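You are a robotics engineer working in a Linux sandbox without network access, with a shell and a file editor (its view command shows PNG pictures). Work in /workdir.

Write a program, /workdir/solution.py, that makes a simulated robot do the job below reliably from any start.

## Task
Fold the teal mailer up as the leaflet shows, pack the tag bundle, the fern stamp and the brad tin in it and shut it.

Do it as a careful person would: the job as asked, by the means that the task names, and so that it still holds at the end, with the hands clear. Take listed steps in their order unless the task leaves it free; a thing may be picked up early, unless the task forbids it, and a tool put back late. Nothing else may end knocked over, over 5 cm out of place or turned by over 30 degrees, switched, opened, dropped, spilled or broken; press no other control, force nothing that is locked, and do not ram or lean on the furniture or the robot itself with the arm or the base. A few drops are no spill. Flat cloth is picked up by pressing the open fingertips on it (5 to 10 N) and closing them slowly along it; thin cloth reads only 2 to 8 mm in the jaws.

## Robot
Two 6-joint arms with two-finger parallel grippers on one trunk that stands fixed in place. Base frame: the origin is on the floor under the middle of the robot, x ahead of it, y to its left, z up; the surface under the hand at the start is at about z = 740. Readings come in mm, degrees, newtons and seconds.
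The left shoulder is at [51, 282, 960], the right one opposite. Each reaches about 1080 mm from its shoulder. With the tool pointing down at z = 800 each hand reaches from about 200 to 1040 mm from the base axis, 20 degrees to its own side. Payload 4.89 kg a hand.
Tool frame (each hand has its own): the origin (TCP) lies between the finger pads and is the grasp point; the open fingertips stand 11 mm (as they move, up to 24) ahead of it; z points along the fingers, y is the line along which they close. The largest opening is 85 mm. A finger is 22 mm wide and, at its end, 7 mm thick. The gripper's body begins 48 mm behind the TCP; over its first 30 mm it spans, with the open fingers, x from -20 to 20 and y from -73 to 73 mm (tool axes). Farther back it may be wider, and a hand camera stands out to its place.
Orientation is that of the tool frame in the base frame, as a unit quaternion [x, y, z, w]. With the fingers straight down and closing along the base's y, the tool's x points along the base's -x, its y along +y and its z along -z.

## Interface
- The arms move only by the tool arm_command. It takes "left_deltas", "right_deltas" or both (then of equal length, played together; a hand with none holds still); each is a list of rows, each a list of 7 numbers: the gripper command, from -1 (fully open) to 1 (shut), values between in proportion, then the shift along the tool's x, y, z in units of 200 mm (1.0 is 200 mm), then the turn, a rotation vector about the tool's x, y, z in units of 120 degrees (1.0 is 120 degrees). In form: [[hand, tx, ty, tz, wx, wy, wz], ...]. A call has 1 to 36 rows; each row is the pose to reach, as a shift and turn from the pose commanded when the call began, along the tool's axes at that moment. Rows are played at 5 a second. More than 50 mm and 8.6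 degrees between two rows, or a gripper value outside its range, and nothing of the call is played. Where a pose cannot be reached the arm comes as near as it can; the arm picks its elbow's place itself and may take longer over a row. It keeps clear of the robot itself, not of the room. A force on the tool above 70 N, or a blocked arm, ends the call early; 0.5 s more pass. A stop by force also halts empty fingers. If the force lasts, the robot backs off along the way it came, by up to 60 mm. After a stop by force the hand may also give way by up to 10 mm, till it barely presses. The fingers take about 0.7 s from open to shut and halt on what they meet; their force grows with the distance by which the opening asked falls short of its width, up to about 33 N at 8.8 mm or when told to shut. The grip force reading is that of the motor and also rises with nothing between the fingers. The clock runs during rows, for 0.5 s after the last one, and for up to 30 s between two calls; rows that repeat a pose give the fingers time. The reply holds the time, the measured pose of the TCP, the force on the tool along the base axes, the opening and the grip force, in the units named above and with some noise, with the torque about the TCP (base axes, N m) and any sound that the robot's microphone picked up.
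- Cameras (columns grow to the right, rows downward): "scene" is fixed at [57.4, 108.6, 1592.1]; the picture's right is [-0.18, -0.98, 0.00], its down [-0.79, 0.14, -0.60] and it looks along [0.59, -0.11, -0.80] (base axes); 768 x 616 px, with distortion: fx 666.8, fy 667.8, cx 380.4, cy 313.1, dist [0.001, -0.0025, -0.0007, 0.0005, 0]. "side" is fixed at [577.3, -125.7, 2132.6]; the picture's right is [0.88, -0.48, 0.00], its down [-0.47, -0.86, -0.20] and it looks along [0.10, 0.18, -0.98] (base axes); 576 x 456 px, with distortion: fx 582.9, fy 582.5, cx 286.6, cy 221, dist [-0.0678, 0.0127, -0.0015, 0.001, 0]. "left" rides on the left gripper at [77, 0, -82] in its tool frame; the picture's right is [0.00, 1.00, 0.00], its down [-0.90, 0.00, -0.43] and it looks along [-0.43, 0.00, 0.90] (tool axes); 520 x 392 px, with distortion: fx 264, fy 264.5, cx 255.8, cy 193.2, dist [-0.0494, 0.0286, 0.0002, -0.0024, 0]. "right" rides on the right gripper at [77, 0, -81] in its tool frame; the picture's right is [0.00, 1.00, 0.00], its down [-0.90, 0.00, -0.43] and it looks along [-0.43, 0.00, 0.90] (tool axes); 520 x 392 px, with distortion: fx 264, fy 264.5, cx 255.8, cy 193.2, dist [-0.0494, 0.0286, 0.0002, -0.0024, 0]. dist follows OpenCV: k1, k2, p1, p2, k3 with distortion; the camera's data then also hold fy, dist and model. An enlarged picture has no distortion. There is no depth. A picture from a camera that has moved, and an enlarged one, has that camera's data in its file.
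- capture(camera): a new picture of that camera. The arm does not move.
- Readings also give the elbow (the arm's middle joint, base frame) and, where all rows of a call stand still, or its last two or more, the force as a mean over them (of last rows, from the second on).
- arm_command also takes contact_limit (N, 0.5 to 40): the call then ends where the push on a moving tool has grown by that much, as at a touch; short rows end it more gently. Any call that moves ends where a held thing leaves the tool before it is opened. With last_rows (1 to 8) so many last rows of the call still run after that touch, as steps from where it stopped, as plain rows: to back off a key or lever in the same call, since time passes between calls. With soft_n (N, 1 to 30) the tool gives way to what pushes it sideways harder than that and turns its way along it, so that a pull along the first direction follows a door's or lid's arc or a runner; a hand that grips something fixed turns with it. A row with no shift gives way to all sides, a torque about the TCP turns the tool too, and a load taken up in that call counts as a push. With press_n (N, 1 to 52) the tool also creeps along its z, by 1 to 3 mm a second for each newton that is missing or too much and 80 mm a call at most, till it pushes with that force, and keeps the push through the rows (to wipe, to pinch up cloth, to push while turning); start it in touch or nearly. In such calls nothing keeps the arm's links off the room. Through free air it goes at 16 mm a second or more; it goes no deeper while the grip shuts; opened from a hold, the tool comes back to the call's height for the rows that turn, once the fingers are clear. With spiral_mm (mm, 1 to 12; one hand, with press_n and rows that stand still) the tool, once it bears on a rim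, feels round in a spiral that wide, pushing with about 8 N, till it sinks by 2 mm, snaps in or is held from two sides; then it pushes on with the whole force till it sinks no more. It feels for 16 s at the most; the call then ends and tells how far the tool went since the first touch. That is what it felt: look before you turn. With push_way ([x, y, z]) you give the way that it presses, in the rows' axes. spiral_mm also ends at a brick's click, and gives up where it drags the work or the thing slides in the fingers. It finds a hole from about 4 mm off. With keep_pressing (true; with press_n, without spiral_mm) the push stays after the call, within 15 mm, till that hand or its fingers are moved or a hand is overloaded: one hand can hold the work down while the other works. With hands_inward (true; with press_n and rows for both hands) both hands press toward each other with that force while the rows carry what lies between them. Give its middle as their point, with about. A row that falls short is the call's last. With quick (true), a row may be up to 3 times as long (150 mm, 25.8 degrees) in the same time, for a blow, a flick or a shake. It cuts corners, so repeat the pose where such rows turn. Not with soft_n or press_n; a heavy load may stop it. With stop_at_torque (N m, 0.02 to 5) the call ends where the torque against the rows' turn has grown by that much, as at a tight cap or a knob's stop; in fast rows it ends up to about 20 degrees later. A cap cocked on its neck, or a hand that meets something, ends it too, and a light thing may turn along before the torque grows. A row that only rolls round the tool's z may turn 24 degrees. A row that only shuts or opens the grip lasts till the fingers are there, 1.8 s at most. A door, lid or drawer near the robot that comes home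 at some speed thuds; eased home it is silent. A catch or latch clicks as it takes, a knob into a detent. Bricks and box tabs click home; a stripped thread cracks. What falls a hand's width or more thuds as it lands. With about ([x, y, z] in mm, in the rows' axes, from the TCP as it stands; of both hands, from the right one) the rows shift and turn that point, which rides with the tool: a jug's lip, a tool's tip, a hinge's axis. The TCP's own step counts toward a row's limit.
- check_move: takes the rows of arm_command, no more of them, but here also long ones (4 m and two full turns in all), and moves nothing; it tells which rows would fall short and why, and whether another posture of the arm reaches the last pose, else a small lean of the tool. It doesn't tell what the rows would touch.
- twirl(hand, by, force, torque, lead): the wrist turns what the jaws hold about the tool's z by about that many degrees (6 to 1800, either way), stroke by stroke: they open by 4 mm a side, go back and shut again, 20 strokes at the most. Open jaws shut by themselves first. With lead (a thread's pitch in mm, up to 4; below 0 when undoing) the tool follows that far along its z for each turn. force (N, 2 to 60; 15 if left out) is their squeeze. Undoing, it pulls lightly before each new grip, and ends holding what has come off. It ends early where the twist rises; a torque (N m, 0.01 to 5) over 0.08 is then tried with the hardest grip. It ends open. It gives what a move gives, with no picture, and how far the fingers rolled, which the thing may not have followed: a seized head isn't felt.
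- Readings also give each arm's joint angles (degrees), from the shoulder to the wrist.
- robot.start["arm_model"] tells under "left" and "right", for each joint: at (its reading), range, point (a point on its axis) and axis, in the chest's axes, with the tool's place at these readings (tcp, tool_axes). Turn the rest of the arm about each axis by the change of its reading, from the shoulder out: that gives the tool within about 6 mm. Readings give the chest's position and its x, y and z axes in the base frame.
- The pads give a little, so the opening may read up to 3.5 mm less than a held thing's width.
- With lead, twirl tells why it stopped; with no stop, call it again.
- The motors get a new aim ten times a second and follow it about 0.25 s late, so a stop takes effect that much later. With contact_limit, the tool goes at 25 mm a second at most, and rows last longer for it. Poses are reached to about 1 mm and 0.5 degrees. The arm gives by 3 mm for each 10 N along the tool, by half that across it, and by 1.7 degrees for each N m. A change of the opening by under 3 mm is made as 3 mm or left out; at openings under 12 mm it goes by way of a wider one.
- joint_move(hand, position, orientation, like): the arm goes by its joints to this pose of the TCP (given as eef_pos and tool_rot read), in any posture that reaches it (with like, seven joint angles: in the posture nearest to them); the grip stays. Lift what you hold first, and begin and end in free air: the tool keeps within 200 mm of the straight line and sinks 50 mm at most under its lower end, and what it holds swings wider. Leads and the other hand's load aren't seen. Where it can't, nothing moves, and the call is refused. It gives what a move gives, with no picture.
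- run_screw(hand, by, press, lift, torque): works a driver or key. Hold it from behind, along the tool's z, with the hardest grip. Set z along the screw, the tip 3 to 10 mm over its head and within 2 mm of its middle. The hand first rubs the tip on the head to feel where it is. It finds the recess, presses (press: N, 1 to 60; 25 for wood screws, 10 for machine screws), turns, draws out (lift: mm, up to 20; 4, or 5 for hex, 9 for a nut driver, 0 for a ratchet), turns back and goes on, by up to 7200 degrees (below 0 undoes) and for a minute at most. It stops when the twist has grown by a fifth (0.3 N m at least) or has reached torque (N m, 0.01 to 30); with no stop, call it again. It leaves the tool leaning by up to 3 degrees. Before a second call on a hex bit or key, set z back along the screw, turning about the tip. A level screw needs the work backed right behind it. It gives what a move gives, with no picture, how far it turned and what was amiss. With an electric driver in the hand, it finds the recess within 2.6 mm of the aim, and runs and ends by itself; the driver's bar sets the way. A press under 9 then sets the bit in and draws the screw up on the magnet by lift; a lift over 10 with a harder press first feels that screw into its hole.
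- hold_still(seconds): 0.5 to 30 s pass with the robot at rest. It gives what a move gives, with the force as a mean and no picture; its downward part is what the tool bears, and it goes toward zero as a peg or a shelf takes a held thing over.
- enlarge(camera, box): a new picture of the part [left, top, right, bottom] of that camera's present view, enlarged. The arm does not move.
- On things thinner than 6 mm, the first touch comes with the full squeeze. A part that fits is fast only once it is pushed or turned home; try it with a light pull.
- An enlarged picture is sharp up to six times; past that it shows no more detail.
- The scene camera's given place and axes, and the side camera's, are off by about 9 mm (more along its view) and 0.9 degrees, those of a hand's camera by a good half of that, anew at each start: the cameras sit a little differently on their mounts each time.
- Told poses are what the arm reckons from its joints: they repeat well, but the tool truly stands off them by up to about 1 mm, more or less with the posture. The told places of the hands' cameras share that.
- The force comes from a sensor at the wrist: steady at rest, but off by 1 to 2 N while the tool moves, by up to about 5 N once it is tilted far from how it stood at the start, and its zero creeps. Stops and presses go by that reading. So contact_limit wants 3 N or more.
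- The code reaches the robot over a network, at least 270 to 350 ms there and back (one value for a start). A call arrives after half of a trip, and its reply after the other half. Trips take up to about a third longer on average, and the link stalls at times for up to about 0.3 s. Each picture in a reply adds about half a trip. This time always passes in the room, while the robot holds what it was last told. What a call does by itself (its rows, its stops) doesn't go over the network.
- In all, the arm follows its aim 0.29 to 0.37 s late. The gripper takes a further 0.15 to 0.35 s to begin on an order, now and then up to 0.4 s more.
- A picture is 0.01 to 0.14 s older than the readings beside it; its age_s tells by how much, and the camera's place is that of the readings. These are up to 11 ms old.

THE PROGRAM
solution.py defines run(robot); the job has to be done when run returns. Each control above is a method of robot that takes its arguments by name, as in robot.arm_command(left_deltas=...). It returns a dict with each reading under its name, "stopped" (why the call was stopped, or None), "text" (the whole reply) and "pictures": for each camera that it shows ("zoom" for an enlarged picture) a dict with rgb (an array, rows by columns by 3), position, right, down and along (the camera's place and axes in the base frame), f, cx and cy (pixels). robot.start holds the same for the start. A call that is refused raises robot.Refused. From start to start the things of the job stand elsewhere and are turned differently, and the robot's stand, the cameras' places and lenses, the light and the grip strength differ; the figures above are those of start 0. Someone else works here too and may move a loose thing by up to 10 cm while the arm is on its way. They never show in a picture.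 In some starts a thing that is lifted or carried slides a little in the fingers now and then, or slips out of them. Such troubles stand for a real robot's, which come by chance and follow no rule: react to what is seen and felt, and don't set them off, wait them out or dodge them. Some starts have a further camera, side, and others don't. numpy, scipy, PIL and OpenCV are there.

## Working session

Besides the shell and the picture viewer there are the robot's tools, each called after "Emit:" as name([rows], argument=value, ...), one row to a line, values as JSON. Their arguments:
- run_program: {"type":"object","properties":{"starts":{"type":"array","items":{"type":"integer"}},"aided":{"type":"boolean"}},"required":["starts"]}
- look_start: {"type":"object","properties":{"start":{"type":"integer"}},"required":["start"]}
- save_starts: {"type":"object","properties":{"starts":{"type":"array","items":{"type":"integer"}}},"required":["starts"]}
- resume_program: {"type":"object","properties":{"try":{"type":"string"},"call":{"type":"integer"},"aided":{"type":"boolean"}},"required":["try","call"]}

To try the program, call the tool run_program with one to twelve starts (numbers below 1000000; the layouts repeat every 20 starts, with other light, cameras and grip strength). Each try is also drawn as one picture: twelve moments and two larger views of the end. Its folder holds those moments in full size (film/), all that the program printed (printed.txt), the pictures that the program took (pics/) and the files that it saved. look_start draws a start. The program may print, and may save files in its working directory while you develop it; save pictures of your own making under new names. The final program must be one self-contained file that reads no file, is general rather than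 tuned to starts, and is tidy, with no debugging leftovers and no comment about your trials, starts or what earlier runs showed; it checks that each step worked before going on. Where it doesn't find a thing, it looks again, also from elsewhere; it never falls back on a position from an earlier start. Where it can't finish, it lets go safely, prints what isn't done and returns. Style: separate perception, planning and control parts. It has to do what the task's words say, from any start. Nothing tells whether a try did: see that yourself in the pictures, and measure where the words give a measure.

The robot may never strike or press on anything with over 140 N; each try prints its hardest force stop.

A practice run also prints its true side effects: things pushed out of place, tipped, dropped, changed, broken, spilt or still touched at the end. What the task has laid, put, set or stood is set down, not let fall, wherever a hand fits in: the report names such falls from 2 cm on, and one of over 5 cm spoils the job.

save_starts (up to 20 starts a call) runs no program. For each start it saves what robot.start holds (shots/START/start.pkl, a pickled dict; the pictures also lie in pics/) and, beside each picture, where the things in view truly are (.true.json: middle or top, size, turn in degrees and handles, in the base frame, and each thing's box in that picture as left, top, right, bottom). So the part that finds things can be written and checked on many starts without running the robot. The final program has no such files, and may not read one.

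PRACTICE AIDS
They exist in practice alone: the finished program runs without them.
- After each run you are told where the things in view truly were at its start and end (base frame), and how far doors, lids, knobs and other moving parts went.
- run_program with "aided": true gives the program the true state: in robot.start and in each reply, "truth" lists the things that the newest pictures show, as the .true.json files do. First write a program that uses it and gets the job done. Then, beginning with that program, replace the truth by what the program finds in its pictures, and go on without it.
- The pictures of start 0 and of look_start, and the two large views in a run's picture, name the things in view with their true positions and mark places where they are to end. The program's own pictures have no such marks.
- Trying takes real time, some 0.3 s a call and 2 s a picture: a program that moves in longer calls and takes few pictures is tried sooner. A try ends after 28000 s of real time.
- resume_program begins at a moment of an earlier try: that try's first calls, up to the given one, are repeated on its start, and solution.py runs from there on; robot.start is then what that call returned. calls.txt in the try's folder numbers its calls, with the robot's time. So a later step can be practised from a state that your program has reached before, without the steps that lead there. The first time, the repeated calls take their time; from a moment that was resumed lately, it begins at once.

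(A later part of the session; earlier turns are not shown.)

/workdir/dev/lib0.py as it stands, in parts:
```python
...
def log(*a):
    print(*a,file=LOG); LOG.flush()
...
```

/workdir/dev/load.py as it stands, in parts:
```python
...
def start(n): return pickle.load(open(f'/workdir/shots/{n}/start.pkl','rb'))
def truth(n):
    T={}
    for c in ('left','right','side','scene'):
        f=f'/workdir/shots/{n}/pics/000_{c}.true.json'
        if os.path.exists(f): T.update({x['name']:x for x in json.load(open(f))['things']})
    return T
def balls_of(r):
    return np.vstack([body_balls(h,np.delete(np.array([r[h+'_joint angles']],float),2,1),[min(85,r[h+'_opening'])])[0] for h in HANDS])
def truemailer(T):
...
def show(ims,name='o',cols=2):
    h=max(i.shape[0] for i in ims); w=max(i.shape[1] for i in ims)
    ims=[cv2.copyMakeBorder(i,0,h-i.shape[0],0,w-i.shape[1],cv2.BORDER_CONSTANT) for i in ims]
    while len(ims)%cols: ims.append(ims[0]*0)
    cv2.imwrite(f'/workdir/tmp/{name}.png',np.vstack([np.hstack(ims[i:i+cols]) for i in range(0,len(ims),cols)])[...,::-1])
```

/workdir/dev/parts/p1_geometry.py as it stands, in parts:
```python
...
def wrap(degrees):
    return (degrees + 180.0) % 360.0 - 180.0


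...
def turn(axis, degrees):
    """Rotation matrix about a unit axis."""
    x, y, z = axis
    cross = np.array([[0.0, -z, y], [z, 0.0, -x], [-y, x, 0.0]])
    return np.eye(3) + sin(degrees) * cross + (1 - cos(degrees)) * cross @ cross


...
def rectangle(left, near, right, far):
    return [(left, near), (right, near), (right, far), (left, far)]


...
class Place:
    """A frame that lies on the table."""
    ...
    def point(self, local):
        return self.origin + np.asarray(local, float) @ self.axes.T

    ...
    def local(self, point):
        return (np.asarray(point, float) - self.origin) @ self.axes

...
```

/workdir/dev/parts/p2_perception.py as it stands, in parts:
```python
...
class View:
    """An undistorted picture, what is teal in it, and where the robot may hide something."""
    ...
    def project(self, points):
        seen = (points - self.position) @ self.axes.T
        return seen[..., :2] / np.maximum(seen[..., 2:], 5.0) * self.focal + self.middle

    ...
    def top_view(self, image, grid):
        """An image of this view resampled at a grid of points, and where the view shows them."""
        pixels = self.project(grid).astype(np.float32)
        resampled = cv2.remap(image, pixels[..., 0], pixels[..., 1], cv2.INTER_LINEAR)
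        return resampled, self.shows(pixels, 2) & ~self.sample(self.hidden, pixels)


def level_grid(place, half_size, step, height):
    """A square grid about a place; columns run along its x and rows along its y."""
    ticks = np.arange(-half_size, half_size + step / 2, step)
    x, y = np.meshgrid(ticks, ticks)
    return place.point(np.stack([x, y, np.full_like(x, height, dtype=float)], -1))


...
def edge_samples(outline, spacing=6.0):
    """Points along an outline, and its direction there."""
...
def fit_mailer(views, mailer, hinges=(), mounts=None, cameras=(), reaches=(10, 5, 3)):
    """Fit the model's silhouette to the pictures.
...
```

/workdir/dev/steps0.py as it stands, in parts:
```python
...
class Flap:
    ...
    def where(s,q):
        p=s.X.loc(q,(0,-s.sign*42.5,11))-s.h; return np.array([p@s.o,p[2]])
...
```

View /workdir/start0/pics/000_scene.png

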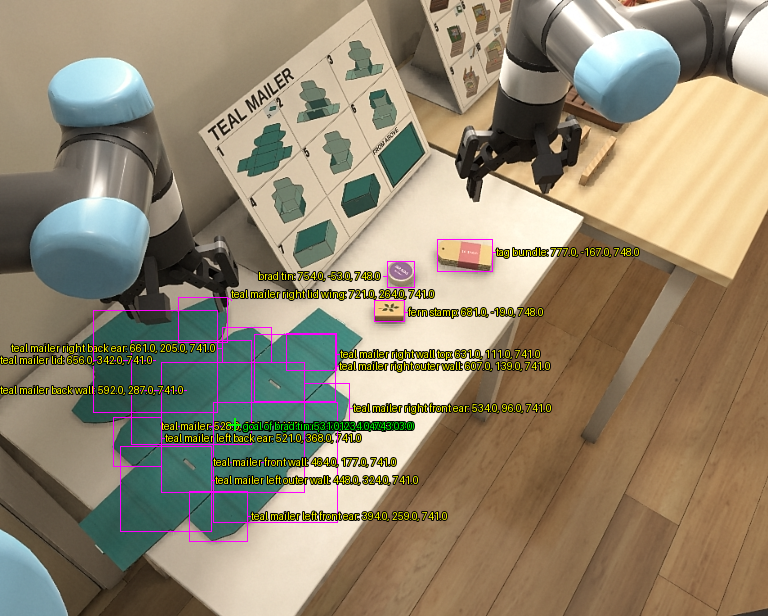

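View /workdir/tmp/leaf.png

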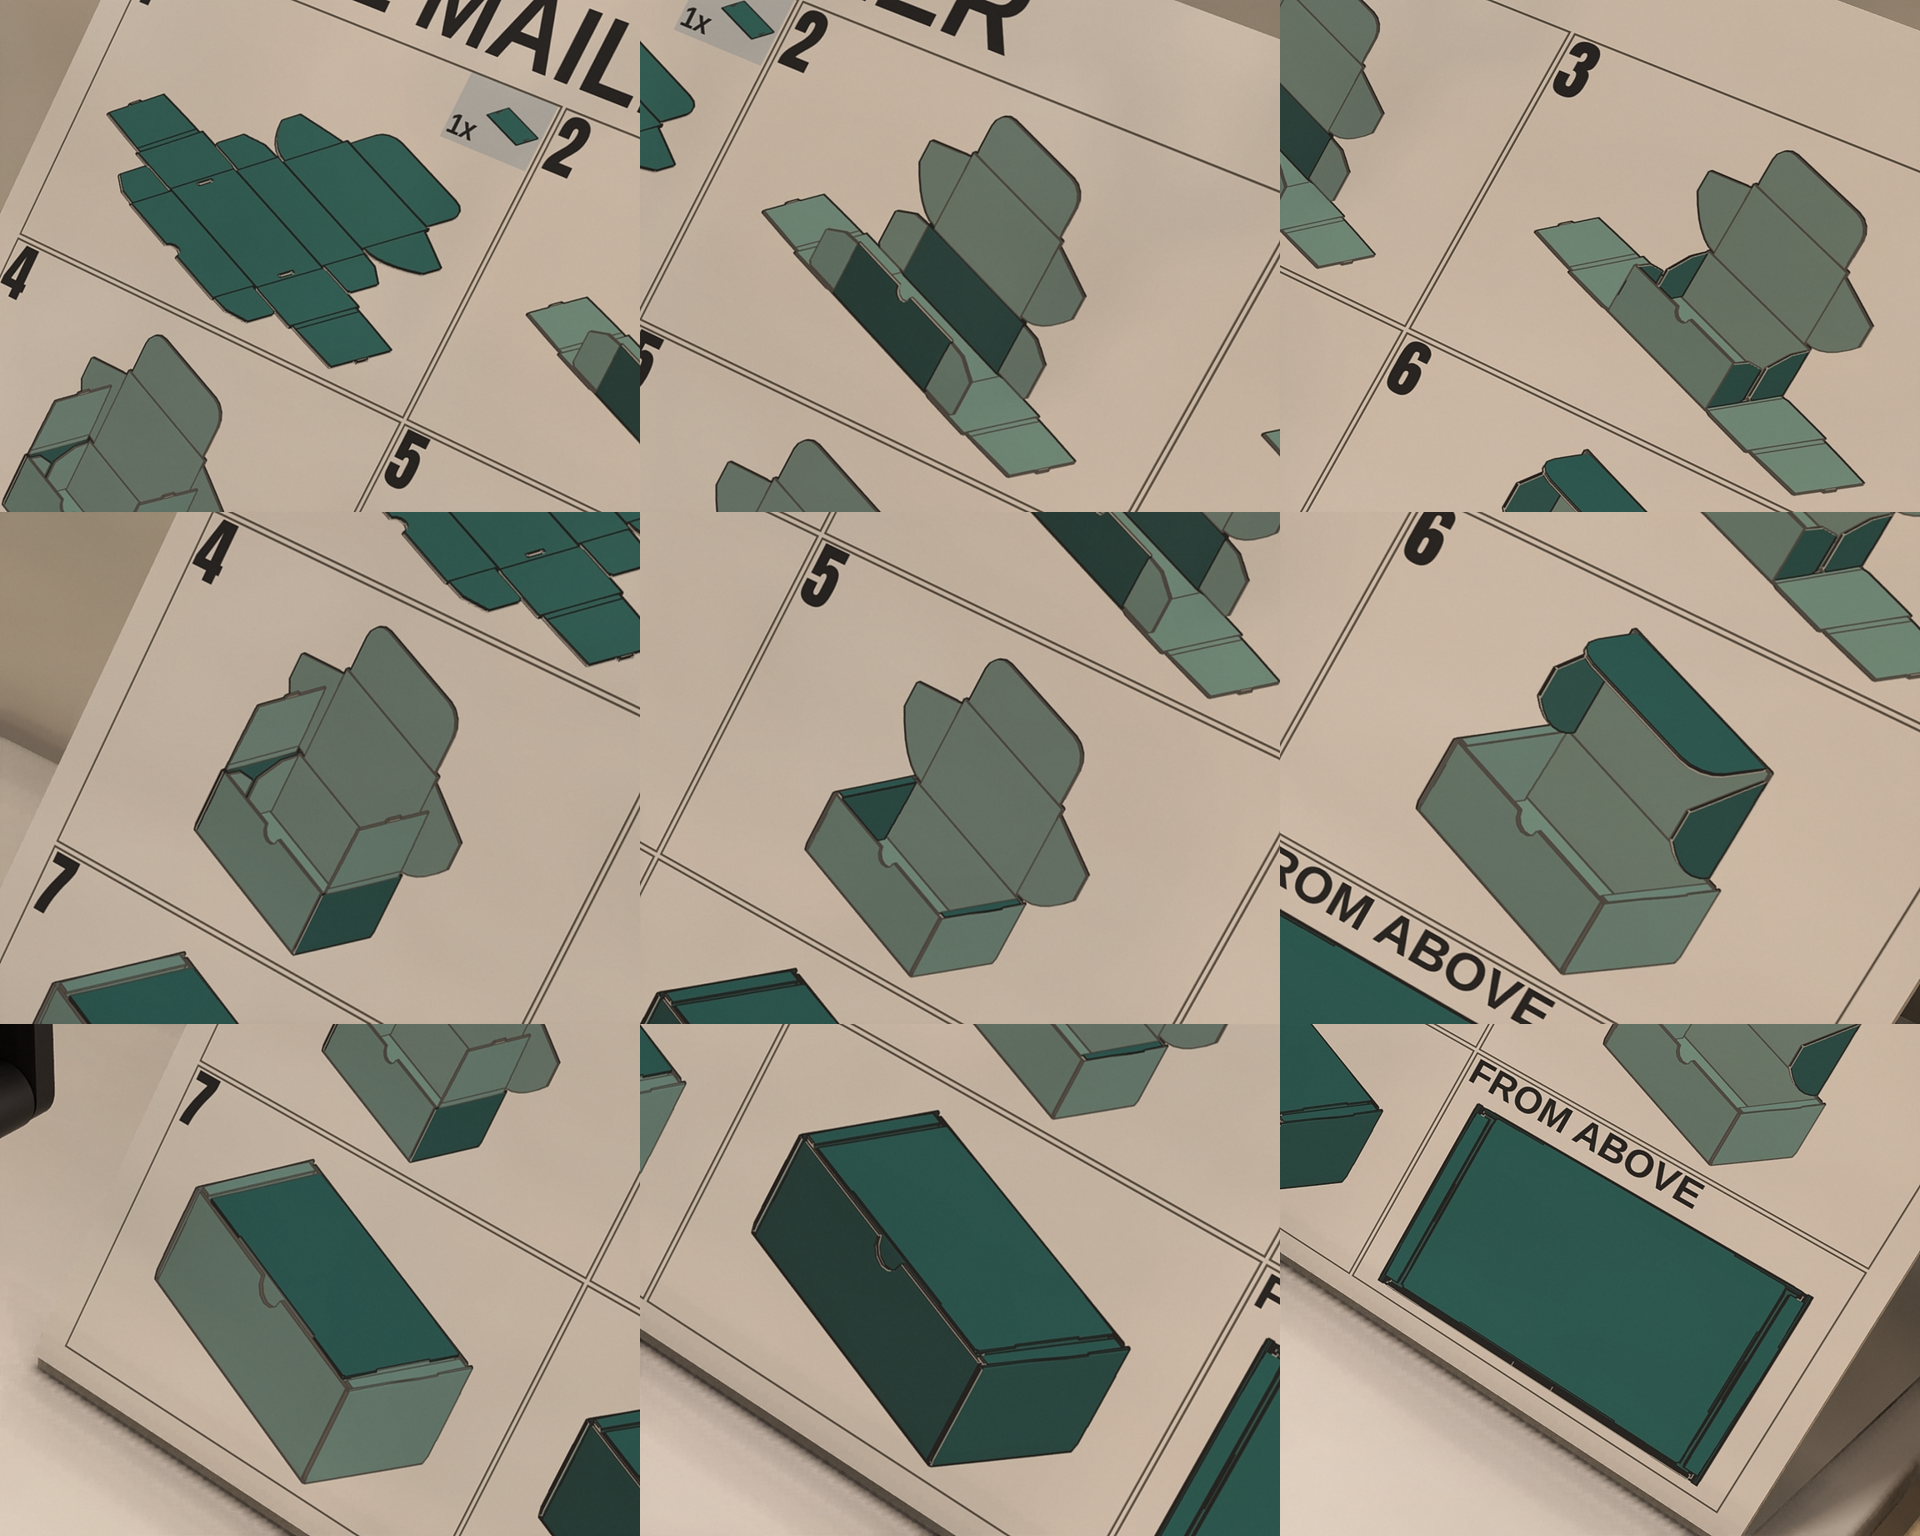

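```bash
cd /workdir; cat runs/042*/printed.txt; cat runs/042*/log.txt; cat runs/041*/printed.txt | tail -20; cat dev/ortho.py; cat tmp/t4.py
```

```text
box [587.  16.] -42.0 1
press -0.5 [-1.5 -0.4  5.7]
after [-0.4 -2.8  7.3] [0.02, 0.04, 0.0]
box [600.2  31.6] -42.98 5
wanted (0, 30) 0 got [-0.6 20.4  0. ] -1.0
press -3 [-2.8 -1.1 12. ]
after [4.  0.3 9.5] [-0.29, -0.23, 0.0]
box [590.8  40.6] -42.98 5
wanted (-30, 0) 0 got [-13.    0.2   0. ] 0.0
press 1.2 [-1.2 -0.6  4.4]
after [-2.5 -0.1  4.8] [-0.01, -0.01, 0.02]
box [598.6  33.6] -42.98 5
wanted (30, 0) 0 got [10.5  0.2  0. ] 0.0
press -0.5 [-0.5 -0.6  6.9]
after [-0.1  3.5  6.3] [0.01, 0.09, -0.01]
box [583.2  16. ] -42.98 5
wanted (0, -30) 0 got [  0.7 -23.4   0. ] 0.0
press -0.5 [-0.9 -0.5  7.3]
after [-2.1 -0.8  6.4] [0.08, 0.13, 0.12]
box [586.   15.2] -44.15 5
wanted (0, 0) -10 got [2.6 1.3 0. ] -1.2
press -3 [-1.8 -1.3 11.4]
after [ 3.3 -0.7  8.8] [-0.13, -0.12, -0.19]
box [584.6  17.6] -42.98 5
wanted (0, 0) 10 got [-2.7  0.7  0. ] 1.2
import numpy as np,cv2,pickle
def project(p,X):
    d=X-p['position']; z=d@p['along']; x=d@p['right']/z; y=d@p['down']/z
    if 'dist' in p:
        k1,k2,p1,p2,k3=p['dist']; r2=x*x+y*y; f=1+k1*r2+k2*r2*r2+k3*r2**3
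        x,y=x*f+2*p1*x*y+p2*(r2+2*x*x),y*f+p1*(r2+2*y*y)+2*p2*x*y
    return np.stack([p['f']*x+p['cx'],p.get('fy',p['f'])*y+p['cy']],-1)
def ortho(p,c,yaw,box,s,z):
    a=np.radians(yaw); u=np.arange(box[0],box[2],1/s); v=np.arange(box[3],box[1],-1/s)
    U,V=np.meshgrid(u,v); X=np.stack([c[0]+U*np.cos(a)-V*np.sin(a),c[1]+U*np.sin(a)+V*np.cos(a),U*0+z],-1)
    m=project(p,X).astype(np.float32)
    return cv2.remap(p['rgb'],m[...,0],m[...,1],cv2.INTER_LINEAR)
exec(open('/workdir/dev/load.py').read())
for n in range(20):
    s=start(n); M=truemailer(truth(n)); B=balls_of(s); mounts={}
    if n<2:
        for h in HANDS:
            p=Pose(np.array(s[h+'_eef_pos']),Rotation.from_quat(s[h+'_tool_rot']).as_matrix(),85); q=inverse_kinematics(h,[p]); print(q,s[h+'_joint angles'],forward_kinematics(h,q)[0]-p.position,np.abs(forward_kinematics(h,q)[1]-p.axes).max())
    vs=[View(c,s['pictures'][c],B,mounts) for c in ('scene','left','right','side')]
    t=time.time(); m=search_mailer(vs[:1],Mailer(550,0,0),560,180); t1=time.time()-t
    m2,k=fit_mailer(vs,m,mounts=mounts,cameras=('scene','left','right','side'),reaches=(16,10,5,3))
    print(n,M.local(m.origin)[:2],round(wrap(m.yaw-M.yaw),1),'fit',M.local(m2.origin)[:2],round(wrap(m2.yaw-M.yaw),2),k,round(overlap(vs,m2),3),round(t1,1),round(time.time()-t,1))
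    if n==0: show([overlay(v,m2,1.5,match_edges(v,m2,3)) for v in vs[:2]])
```

```bash
cd /workdir; cat > tmp/t5.py <<'E'
exec(open('/workdir/dev/load.py').read())
ims=[]
for n in (0,2,4,7,15,17):
    s=start(n); B=balls_of(s)
    for c in ('scene','side'):
        v=View(c,s['pictures'][c],B,{})
        g=level_grid(Place(650,0,-90),760,3.2,0)
        im,ok=v.top_view(v.rgb,g)
        ims.append((im*np.where(ok,1,.4)[...,None]).astype(np.uint8)[::-1])
show(ims,cols=4)
E
python3 tmp/t5.py
```

```text
(no output)
```

View /workdir/tmp/o.png

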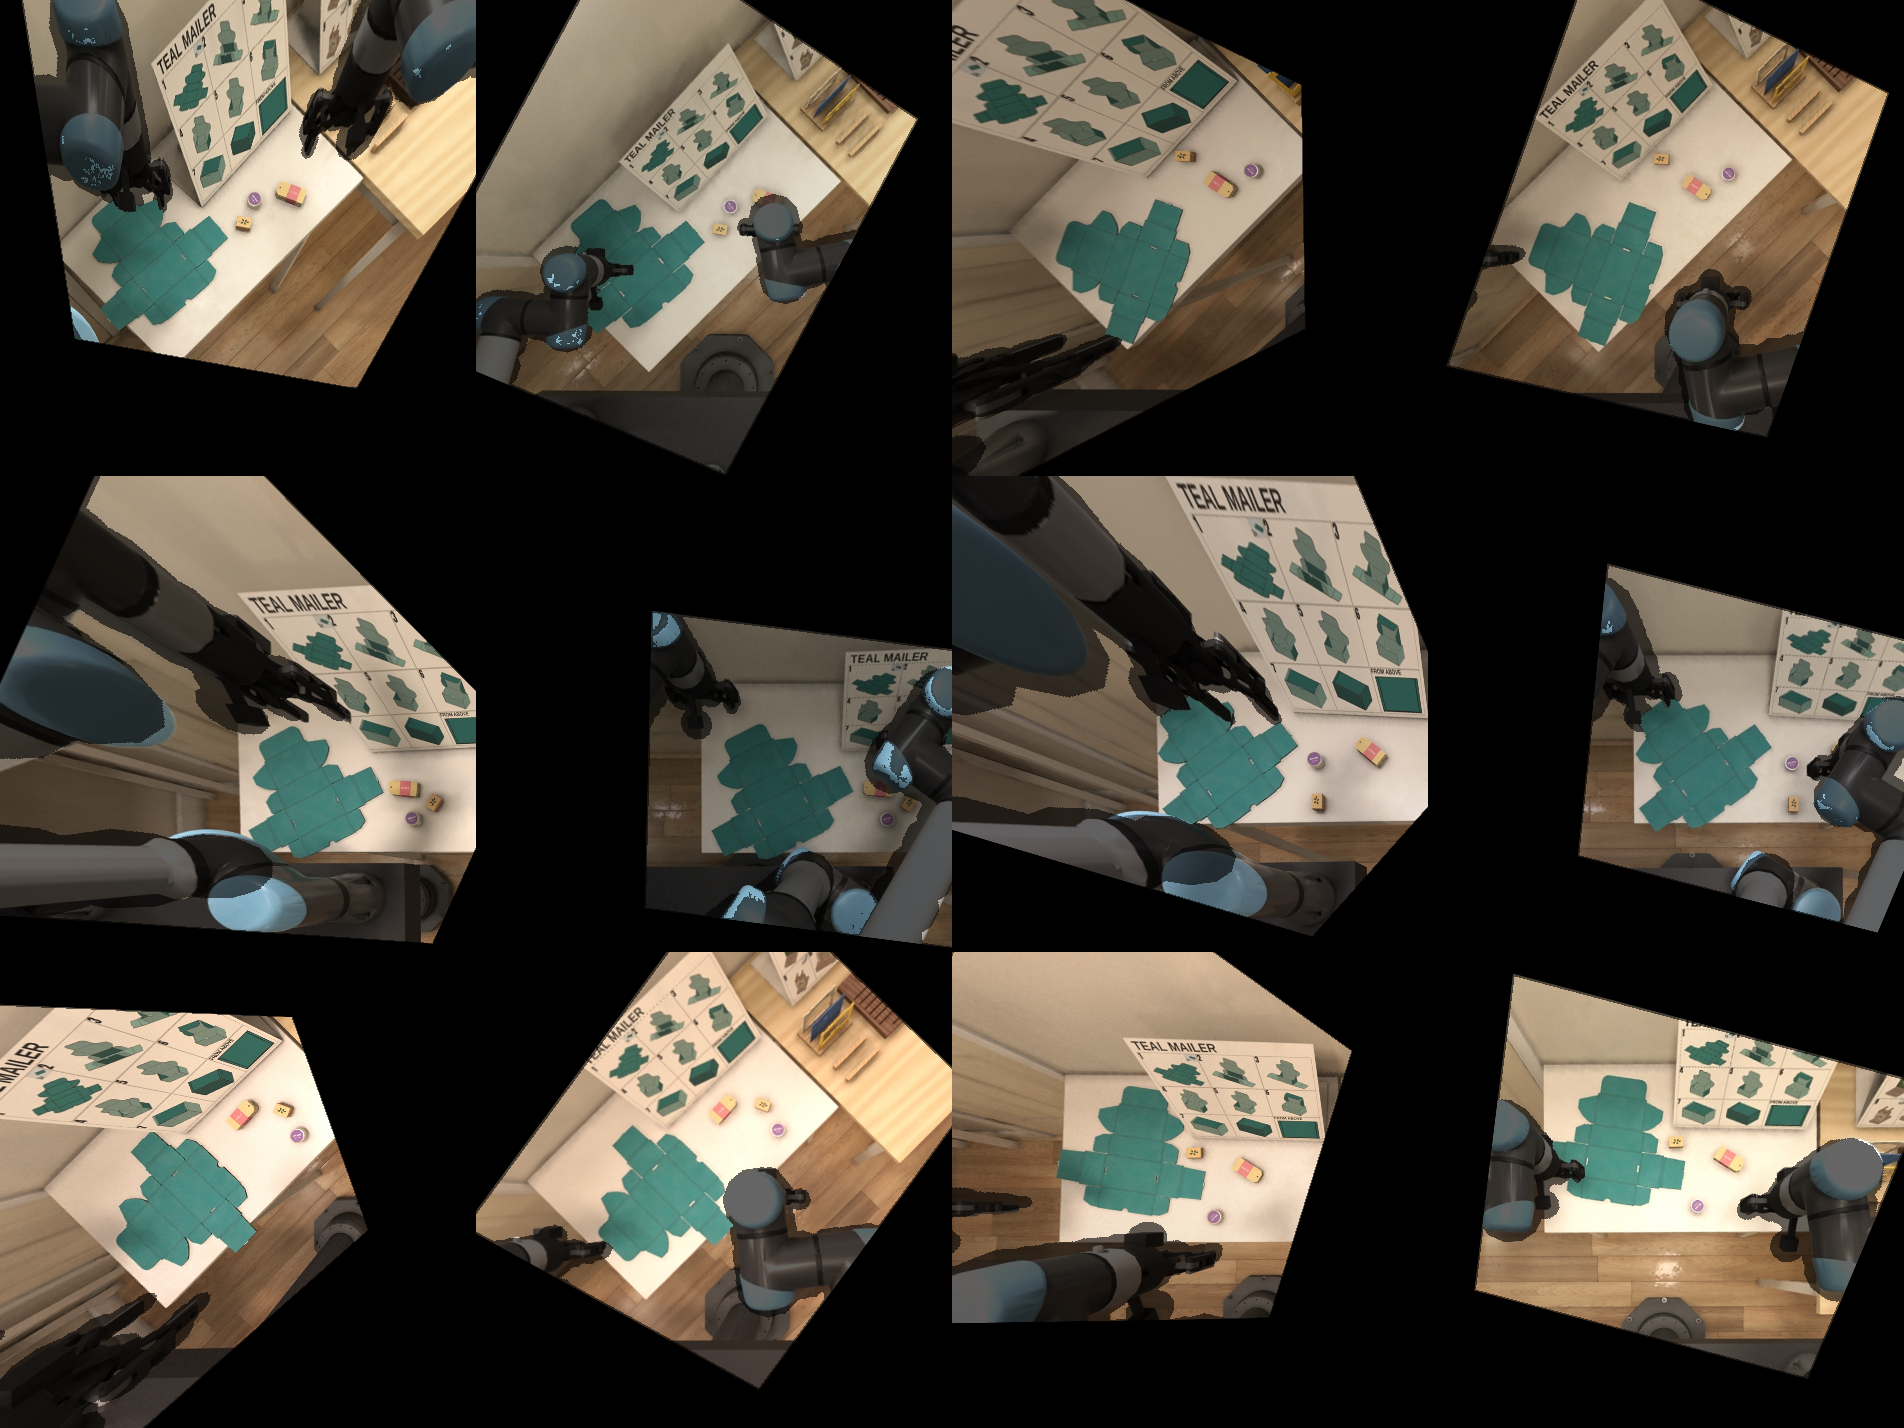

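```bash
cd /workdir; cat > tmp/t6.py <<'E'
exec(open('/workdir/dev/load.py').read())
TS=np.array([870.,530.])
def search(score,place,half_size,half_turn,steps=((16.,4.),(4.,1.))):
    for step,ts in steps:
        c=level_grid(Place(place.x,place.y,0),half_size,step,0).reshape(-1,3)
        yaws=place.yaw+np.arange(-half_turn,half_turn+.1,ts)
        S=np.array([score(c,turn(UP,y)) for y in yaws]); i,j=np.unravel_index(S.argmax(),S.shape)
        place=replace(place,x=c[j,0],y=c[j,1],yaw=wrap(yaws[i])); half_size,half_turn=1.5*step,ts
    return place,S.max()
def find_table(views,near,size=TS,hs=400,ht=90,steps=((16.,2.),(4.,.5))):
    o=np.column_stack([rectangle(*(-size/2),*(size/2)),np.zeros(4)])
    p,d=edge_samples(o,45); n=np.cross(UP,d)
    ims=[np.where(v.hidden|v.teal,np.nan,np.log(v.rgb[...,2]+10)).astype(np.float32) for v in views]
    def score(c,R):
        t=0
        for v,im in zip(views,ims):
            a,b=(cv2.remap(im,*np.moveaxis(v.project(c[:,None]+(p+k*n)@R.T).astype(np.float32),-1,0),cv2.INTER_NEAREST,borderValue=np.nan) for k in (gap,-gap))
            t=t+np.nansum(np.clip(a-b,-.1,.4),1)
        return t
    gap=14; t,s=search(score,near,hs,ht,steps[:1]); gap=4
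    return search(score,t,24,2,steps[1:])
if __name__=='__main__':
  ims=[];res={}
  for n in range(20):
    s=start(n); M=truemailer(truth(n)); B=balls_of(s); mounts={}
    vs=[View(c,s['pictures'][c],B,mounts) for c in ('scene','side','left','right')]
    m2,k=fit_mailer(vs,M,mounts=mounts,cameras=('scene','left','right','side'),reaches=(16,10,5,3))
    t0=time.time(); t,sc=find_table(vs,Place(m2.x,m2.y,-90)); res[n]=(t,mounts)
    print(n,np.round([t.x,t.y,t.yaw,sc],1),'mailer in table',t.local(M.origin)[:2]+TS/2,round(wrap(M.yaw-t.yaw)),'robot',t.local([0,0,740])[:2]+TS/2,round(time.time()-t0,1),flush=True)
    v=vs[1]; im,ok=v.top_view(v.rgb,level_grid(t,560,3,0)); im=np.ascontiguousarray(im.astype(np.uint8)[::-1])
    cv2.rectangle(im,tuple(((560-TS/2)/3).astype(int)),tuple(((560+TS/2)/3).astype(int)),(255,0,0),1); ims.append(im[40:-40])
  show(ims,cols=5); pickle.dump({n:((t.x,t.y,t.yaw),m) for n,(t,m) in res.items()},open('/workdir/tmp/tables.pkl','wb'))
E
python3 tmp/t6.py
```

```text
0 [715.   84.9 -45.   42.2] mailer in table [198.74 236.54] -4 robot [ -10.6  -300.63] 6.4
1 [681.  119.  -45.5  35. ] mailer in table [229.93 237.45] -7 robot [  42.54 -304.12] 5.9
2 [792.6  85.1 -45.   47.2] mailer in table [212.75 134.5 ] 24 robot [ -65.23 -355.64] 4.2
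3 [764.4  54.9 -90.   42.5] mailer in table [330.05 148.33] 22 robot [ 489.86 -499.4 ] 4.3
4 [ 468.8 -400.5  -90.    28.9] mailer in table [250.55 133.02] 26 robot [  34.51 -203.78] 4.4
5 [753.3 122.4 -44.5  46.2] mailer in table [224.41 165.93] 36 robot [ -16.45 -350.29] 3.8
6 [751.  -16.5 -45.   32.4] mailer in table [179.81 151.4 ] -19 robot [-107.77 -254.37] 4.2
7 [ 568.5 -346.   -89.5   36.4] mailer in table [226.09 146.01] 35 robot [  84.04 -300.48] 4.3
8 [825.6 125.7 -45.   42.2] mailer in table [221.95 142.48] 12 robot [ -59.94 -407.66] 4.0
9 [755.  120.1 -45.   50.2] mailer in table [235.97 201.94] 19 robot [ -13.96 -353.82] 4.2
10 [716.7  84.4 -46.   37.7] mailer in table [361.14 110.34] 11 robot [  -2.2 -309.2] 4.3
11 [720.7  80.3 -45.5  45.7] mailer in table [240.47 164.44] 23 robot [ -12.87 -305.3 ] 4.5
12 [713.6 155.8 -45.   44.5] mailer in table [287.07 172.41] 9 robot [  40.56 -349.8 ] 4.4
13 [748.9 126.1 -45.   46.9] mailer in table [332.7  128.61] 3 robot [  -5.37 -353.75] 4.2
14 [685.5 118.5 -44.5  38. ] mailer in table [205.28 161.82] 16 robot [  29.08 -299.97] 4.4
15 [791.6  90.4 -45.   44.6] mailer in table [320.42 190.73] 91 robot [ -60.79 -358.69] 4.2
16 [788.2  14.  -45.   41.5] mailer in table [291.1  123.74] 3 robot [-112.42 -302.25] 4.0
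17 [772.4 -47.3 -90.   40.8] mailer in table [217.6  211.28] -9 robot [ 387.7 -507.4] 3.9
18 [678.  124.  -45.   30.3] mailer in table [225.39 100.79] 5 robot [  43.3  -302.12] 4.1
19 [752.9 124.6 -45.   45.8] mailer in table [241.94 211.37] 1 robot [  -9.32 -355.49] 4.2
```

View /workdir/tmp/o.png

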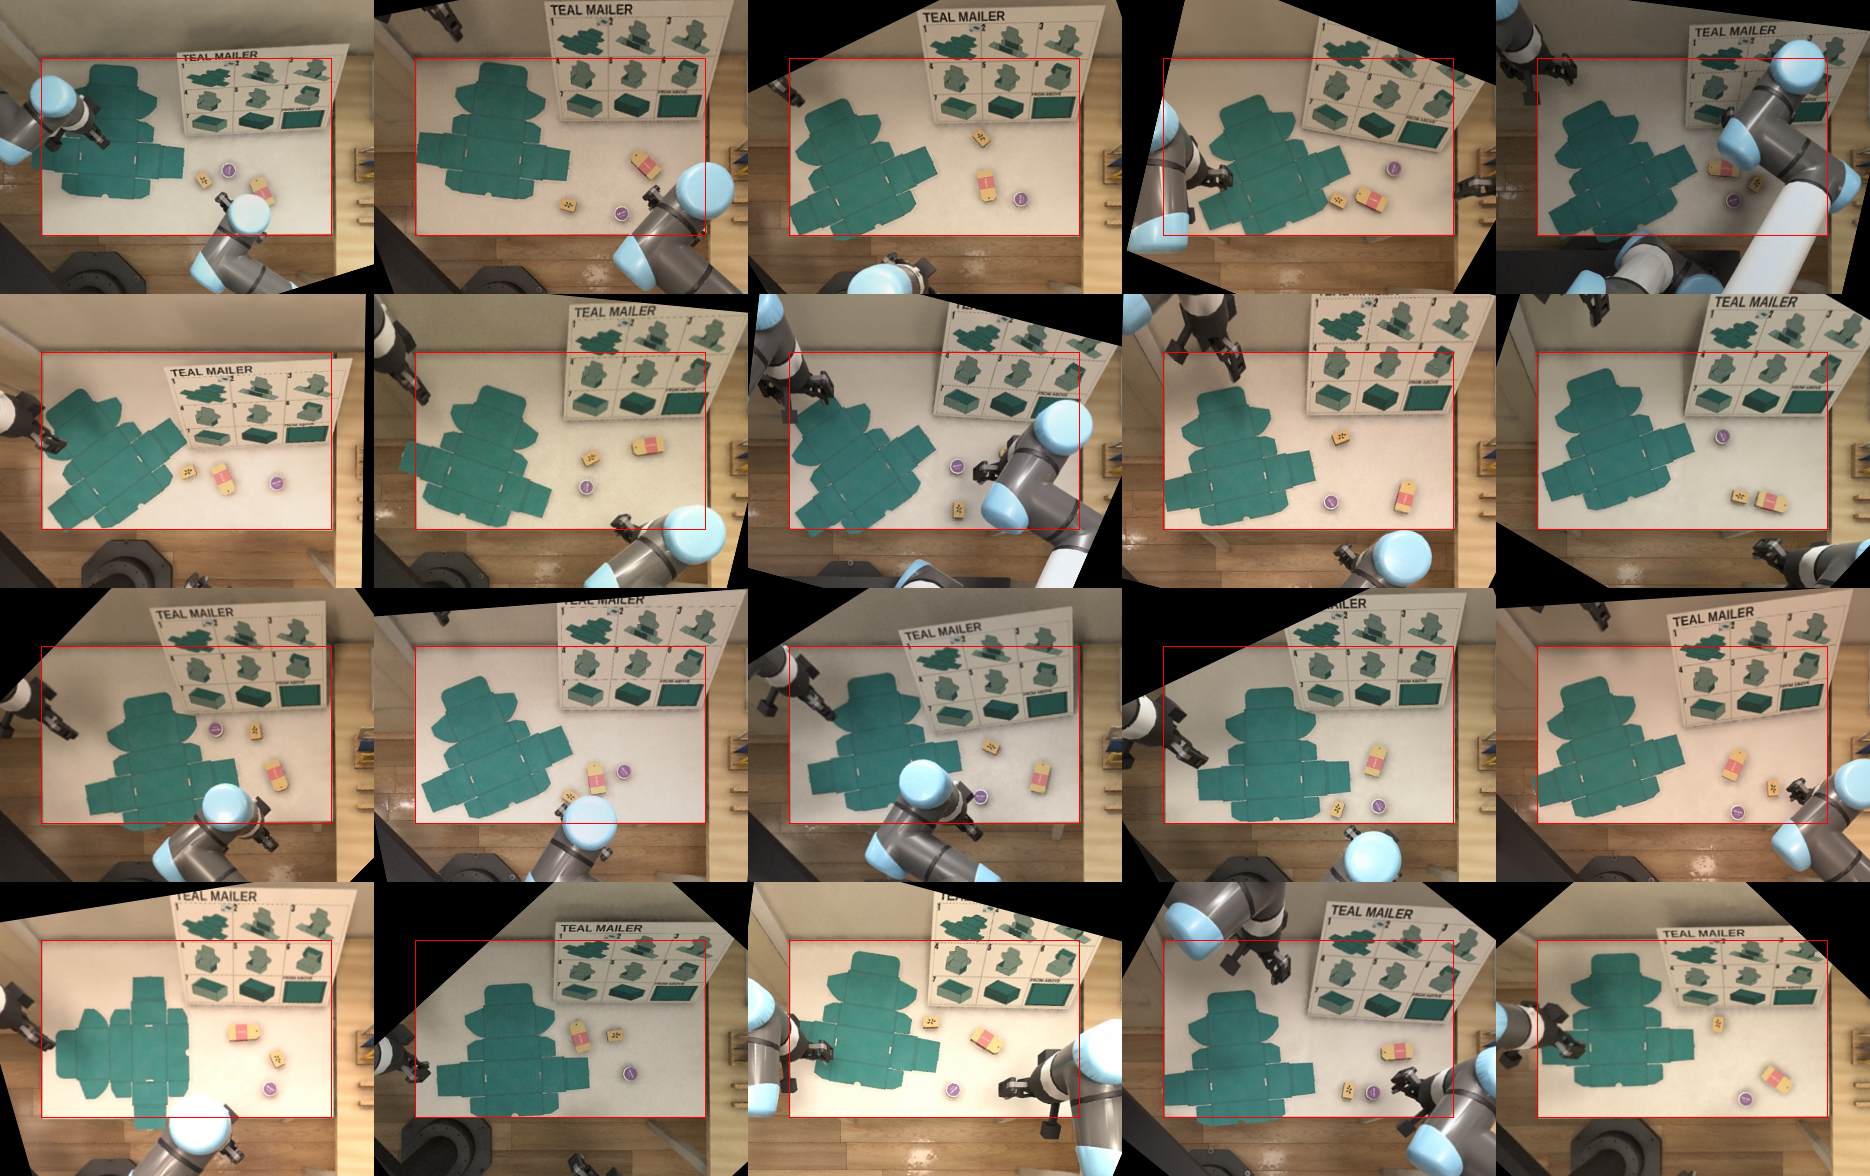

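```bash
cd /workdir; cat > tmp/t7.py <<'E'
exec(open('/workdir/dev/load.py').read())
from scipy.optimize import minimize
TB=pickle.load(open('/workdir/tmp/tables.pkl','rb')); TS=np.array([870.,530.])
ims=[]
for n in (16,9,19):
    s=start(n); B=balls_of(s); t=Place(*TB[n][0]); mounts=TB[n][1]
    vs=[View(c,s['pictures'][c],B,mounts) for c in ('scene','side')]
    def grid(p,step=2,W=260,H0=-30,H1=420):
        a,b=np.meshgrid(np.arange(-W,W,step),np.arange(H1,H0,-step))
        L=Place(*t.point([p[0],p[1],0])[:2],t.yaw+p[2])
        return L.point(np.stack([a,b*cos(p[3]),b*sin(p[3])],-1))
    def cost(p,sg):
        g=grid(p,4,190,20,330); I=[v.top_view(cv2.GaussianBlur(v.rgb[...,0],(0,0),sg),g) for v in vs]; ok=I[0][1]&I[1][1]
        return -np.corrcoef(I[0][0][ok],I[1][0][ok])[0,1]
    best=min((minimize(cost,[205,y,0,a],args=(4,),method='Nelder-Mead',options=dict(initial_simplex=np.array([205,y,0,a])+np.vstack([np.zeros(4),np.diag([5,15,4,5])]))) for y in (20,70) for a in (55,70)),key=lambda r:r.fun)
    r=minimize(cost,best.x,args=(1,),method='Nelder-Mead'); print(n,r.x,r.fun)
    p=r.x.copy(); p[0]=205
    for v in vs:
        im=v.top_view(v.rgb,grid(p,1))[0].astype(np.uint8).copy()
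        for x in range(-250,260,50): cv2.line(im,(x+260,0),(x+260,450),(255,0,0) if x else (0,0,255),1)
        for y in range(0,420,50): cv2.line(im,(0,420-y),(520,420-y),(255,0,0) if y else (0,0,255),1)
        ims.append(im)
show(ims[::2]+ims[1::2],cols=3)
ims=[]
for n in (0,17,7,1,14,19):
    s=start(n); B=balls_of(s); t=Place(*TB[n][0]); v=View('side',s['pictures']['side'],B,TB[n][1])
    c=Place(*t.point([-435,0,0])[:2],t.yaw)
    im=v.top_view(v.rgb,level_grid(c,750,3,-740))[0].astype(np.uint8)[::-1].copy()
    for x in range(-700,100,100): cv2.line(im,(int((x+750)/3),0),(int((x+750)/3),500),(255,0,0) if x else (0,0,255),1)
    cv2.line(im,(0,int((750-265)/3)),(500,int((750-265)/3)),(0,0,255),1)
    ims.append(im)
show(ims,'g',cols=3)
E
python3 tmp/t7.py
```

```text
16 [208.98  75.37   0.19  58.76] -0.9411322553183485
9 [213.55  67.61  -0.04  60.06] -0.9922593695670762
19 [192.84  61.32   1.21  59.21] -0.9352301119370805
```

View /workdir/tmp/o.png

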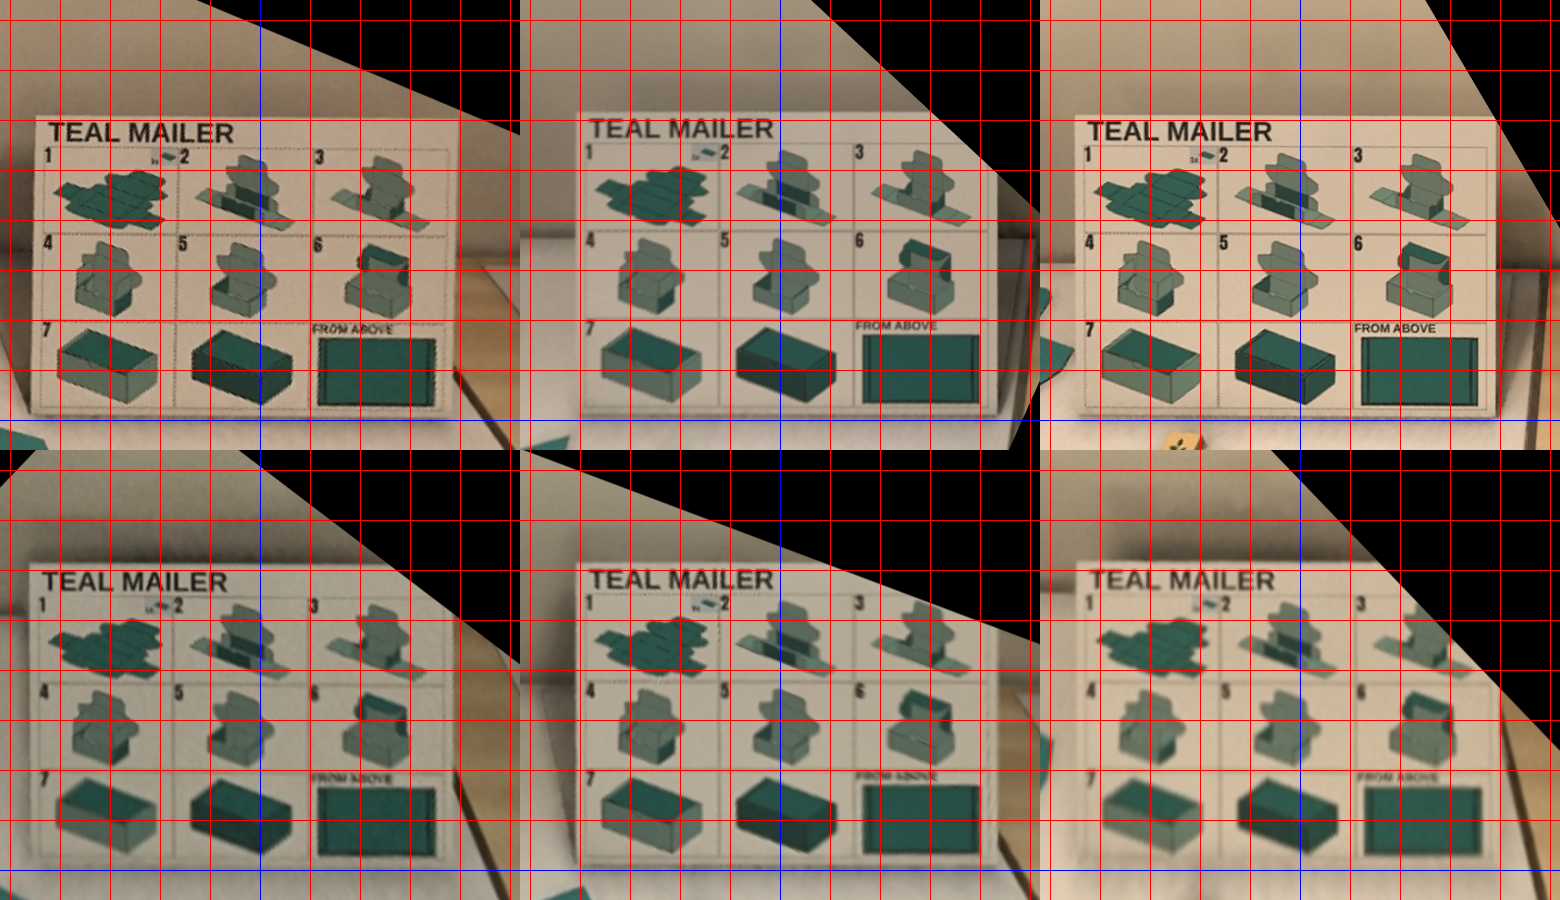

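View /workdir/tmp/g.png

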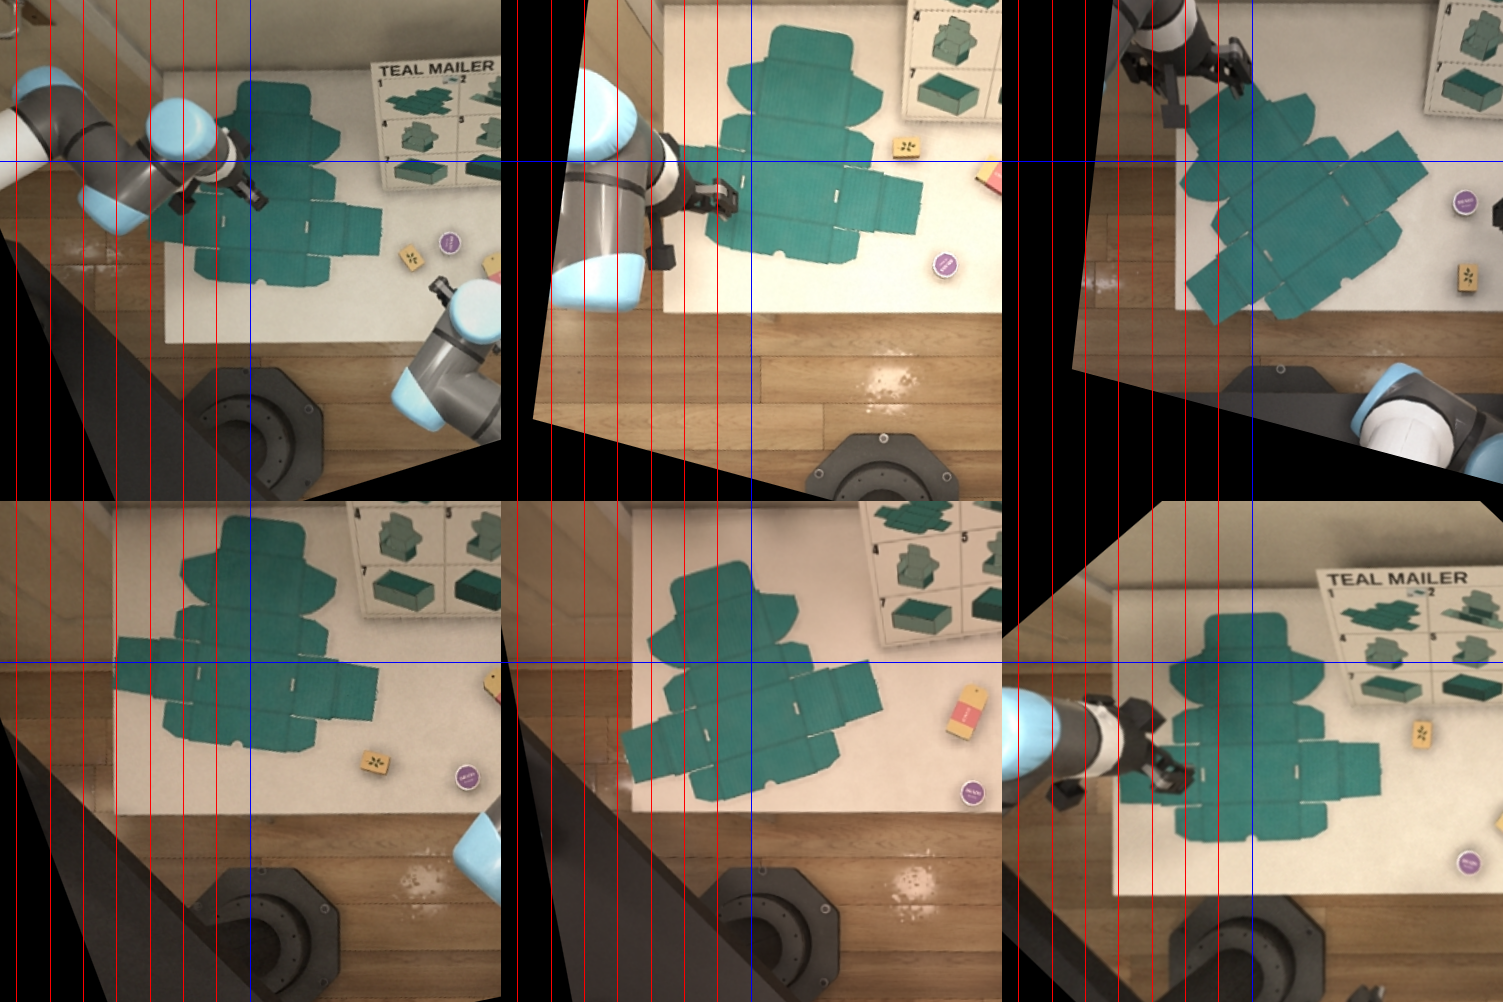

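```bash
cd /workdir; cat > tmp/t8.py <<'E'
exec(open('/workdir/dev/load.py').read())
TB=pickle.load(open('/workdir/tmp/tables.pkl','rb'))
ims=[]
for n in (0,1,4,7,14,18):
    s=start(n); B=balls_of(s); v=View('side',s['pictures']['side'],B,TB[n][1]); print(n,v.position,s['pictures']['scene']['position'])
    im=v.top_view(v.rgb,level_grid(Place(100,0,-90),620,2,220))[0]; im=np.clip(255*(im/255)**.6,0,255).astype(np.uint8)[::-1].copy()
    for x in range(-100,301,100): cv2.line(im,(0,int((720-x)/2)),(620,int((720-x)/2)),(255,0,0) if x else (0,0,255),1)
    ims.append(im[150:480])
show(ims,cols=3)
E
python3 tmp/t8.py; python3 - <<'E'
import pickle
s=pickle.load(open('/workdir/shots/0/start.pkl','rb'))
print(s.keys()); print(s['arm_model']['right'])
E
```

```text
0 [ 576.91 -125.08 2136.57] [  57.4  108.6 1592.1]
1 [ 510.92 -234.83 1756.86] [ 971.7 -524.1 1440.9]
4 [ 204.43 -341.06 1782.62] [  100.1 -1071.6  1414.6]
7 [ 187.   -226.89 1756.08] [  -9.3 -905.4 1373.7]
14 [ 465.37 -206.95 1786.63] [ 740.5 -795.3 1839.1]
18 [ 301.05  -37.57 1773.63] [-182.   117.3 1446.2]
dict_keys(['stopped', 'text', 'time_s', 'left_eef_pos', 'left_tool_rot', 'left_contact_force', 'left_moment', 'left_opening', 'left_grasp_force', 'left_joint angles', 'left_elbow', 'right_eef_pos', 'right_tool_rot', 'right_contact_force', 'right_moment', 'right_opening', 'right_grasp_force', 'right_joint angles', 'right_elbow', 'chest position', 'chest axes', 'pictures', 'arm_model'])
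{'at': [11.12, 21.76, 0.0, 83.52, 105.29, 90.06, 11.03], 'range': [[-170.0, 170.0], [-95.0, 112.0], [0.0, 0.0], [2.0, 164.0], [-66.0, 273.0], [-170.0, 170.0], [-175.0, 175.0]], 'point': [[60.0, -420.0, 0.0], [33.4, -284.6, 0.0], [33.4, -284.6, 0.0], [213.2, -382.7, 394.7], [584.3, -309.8, 291.4], [559.8, -185.2, 291.4], [657.9, -166.0, 191.4]], 'axis': [[0.0, 0.0, 1.0], [-0.1929, 0.9812, 0.0], [0.0, 0.0, 0.0], [-0.1929, 0.9812, 0.0], [0.1929, -0.9812, 0.0], [-0.9812, -0.1929, 0.0], [0.0002, -0.001, -1.0]], 'slides': [False, False, False, False, False, False, False], 'tcp': [658.0, -166.2, 49.4], 'tool_axes': [[-1.0, -0.0016, -0.0002], [-0.0016, 1.0, -0.001], [0.0002, -0.001, -1.0]]}
```

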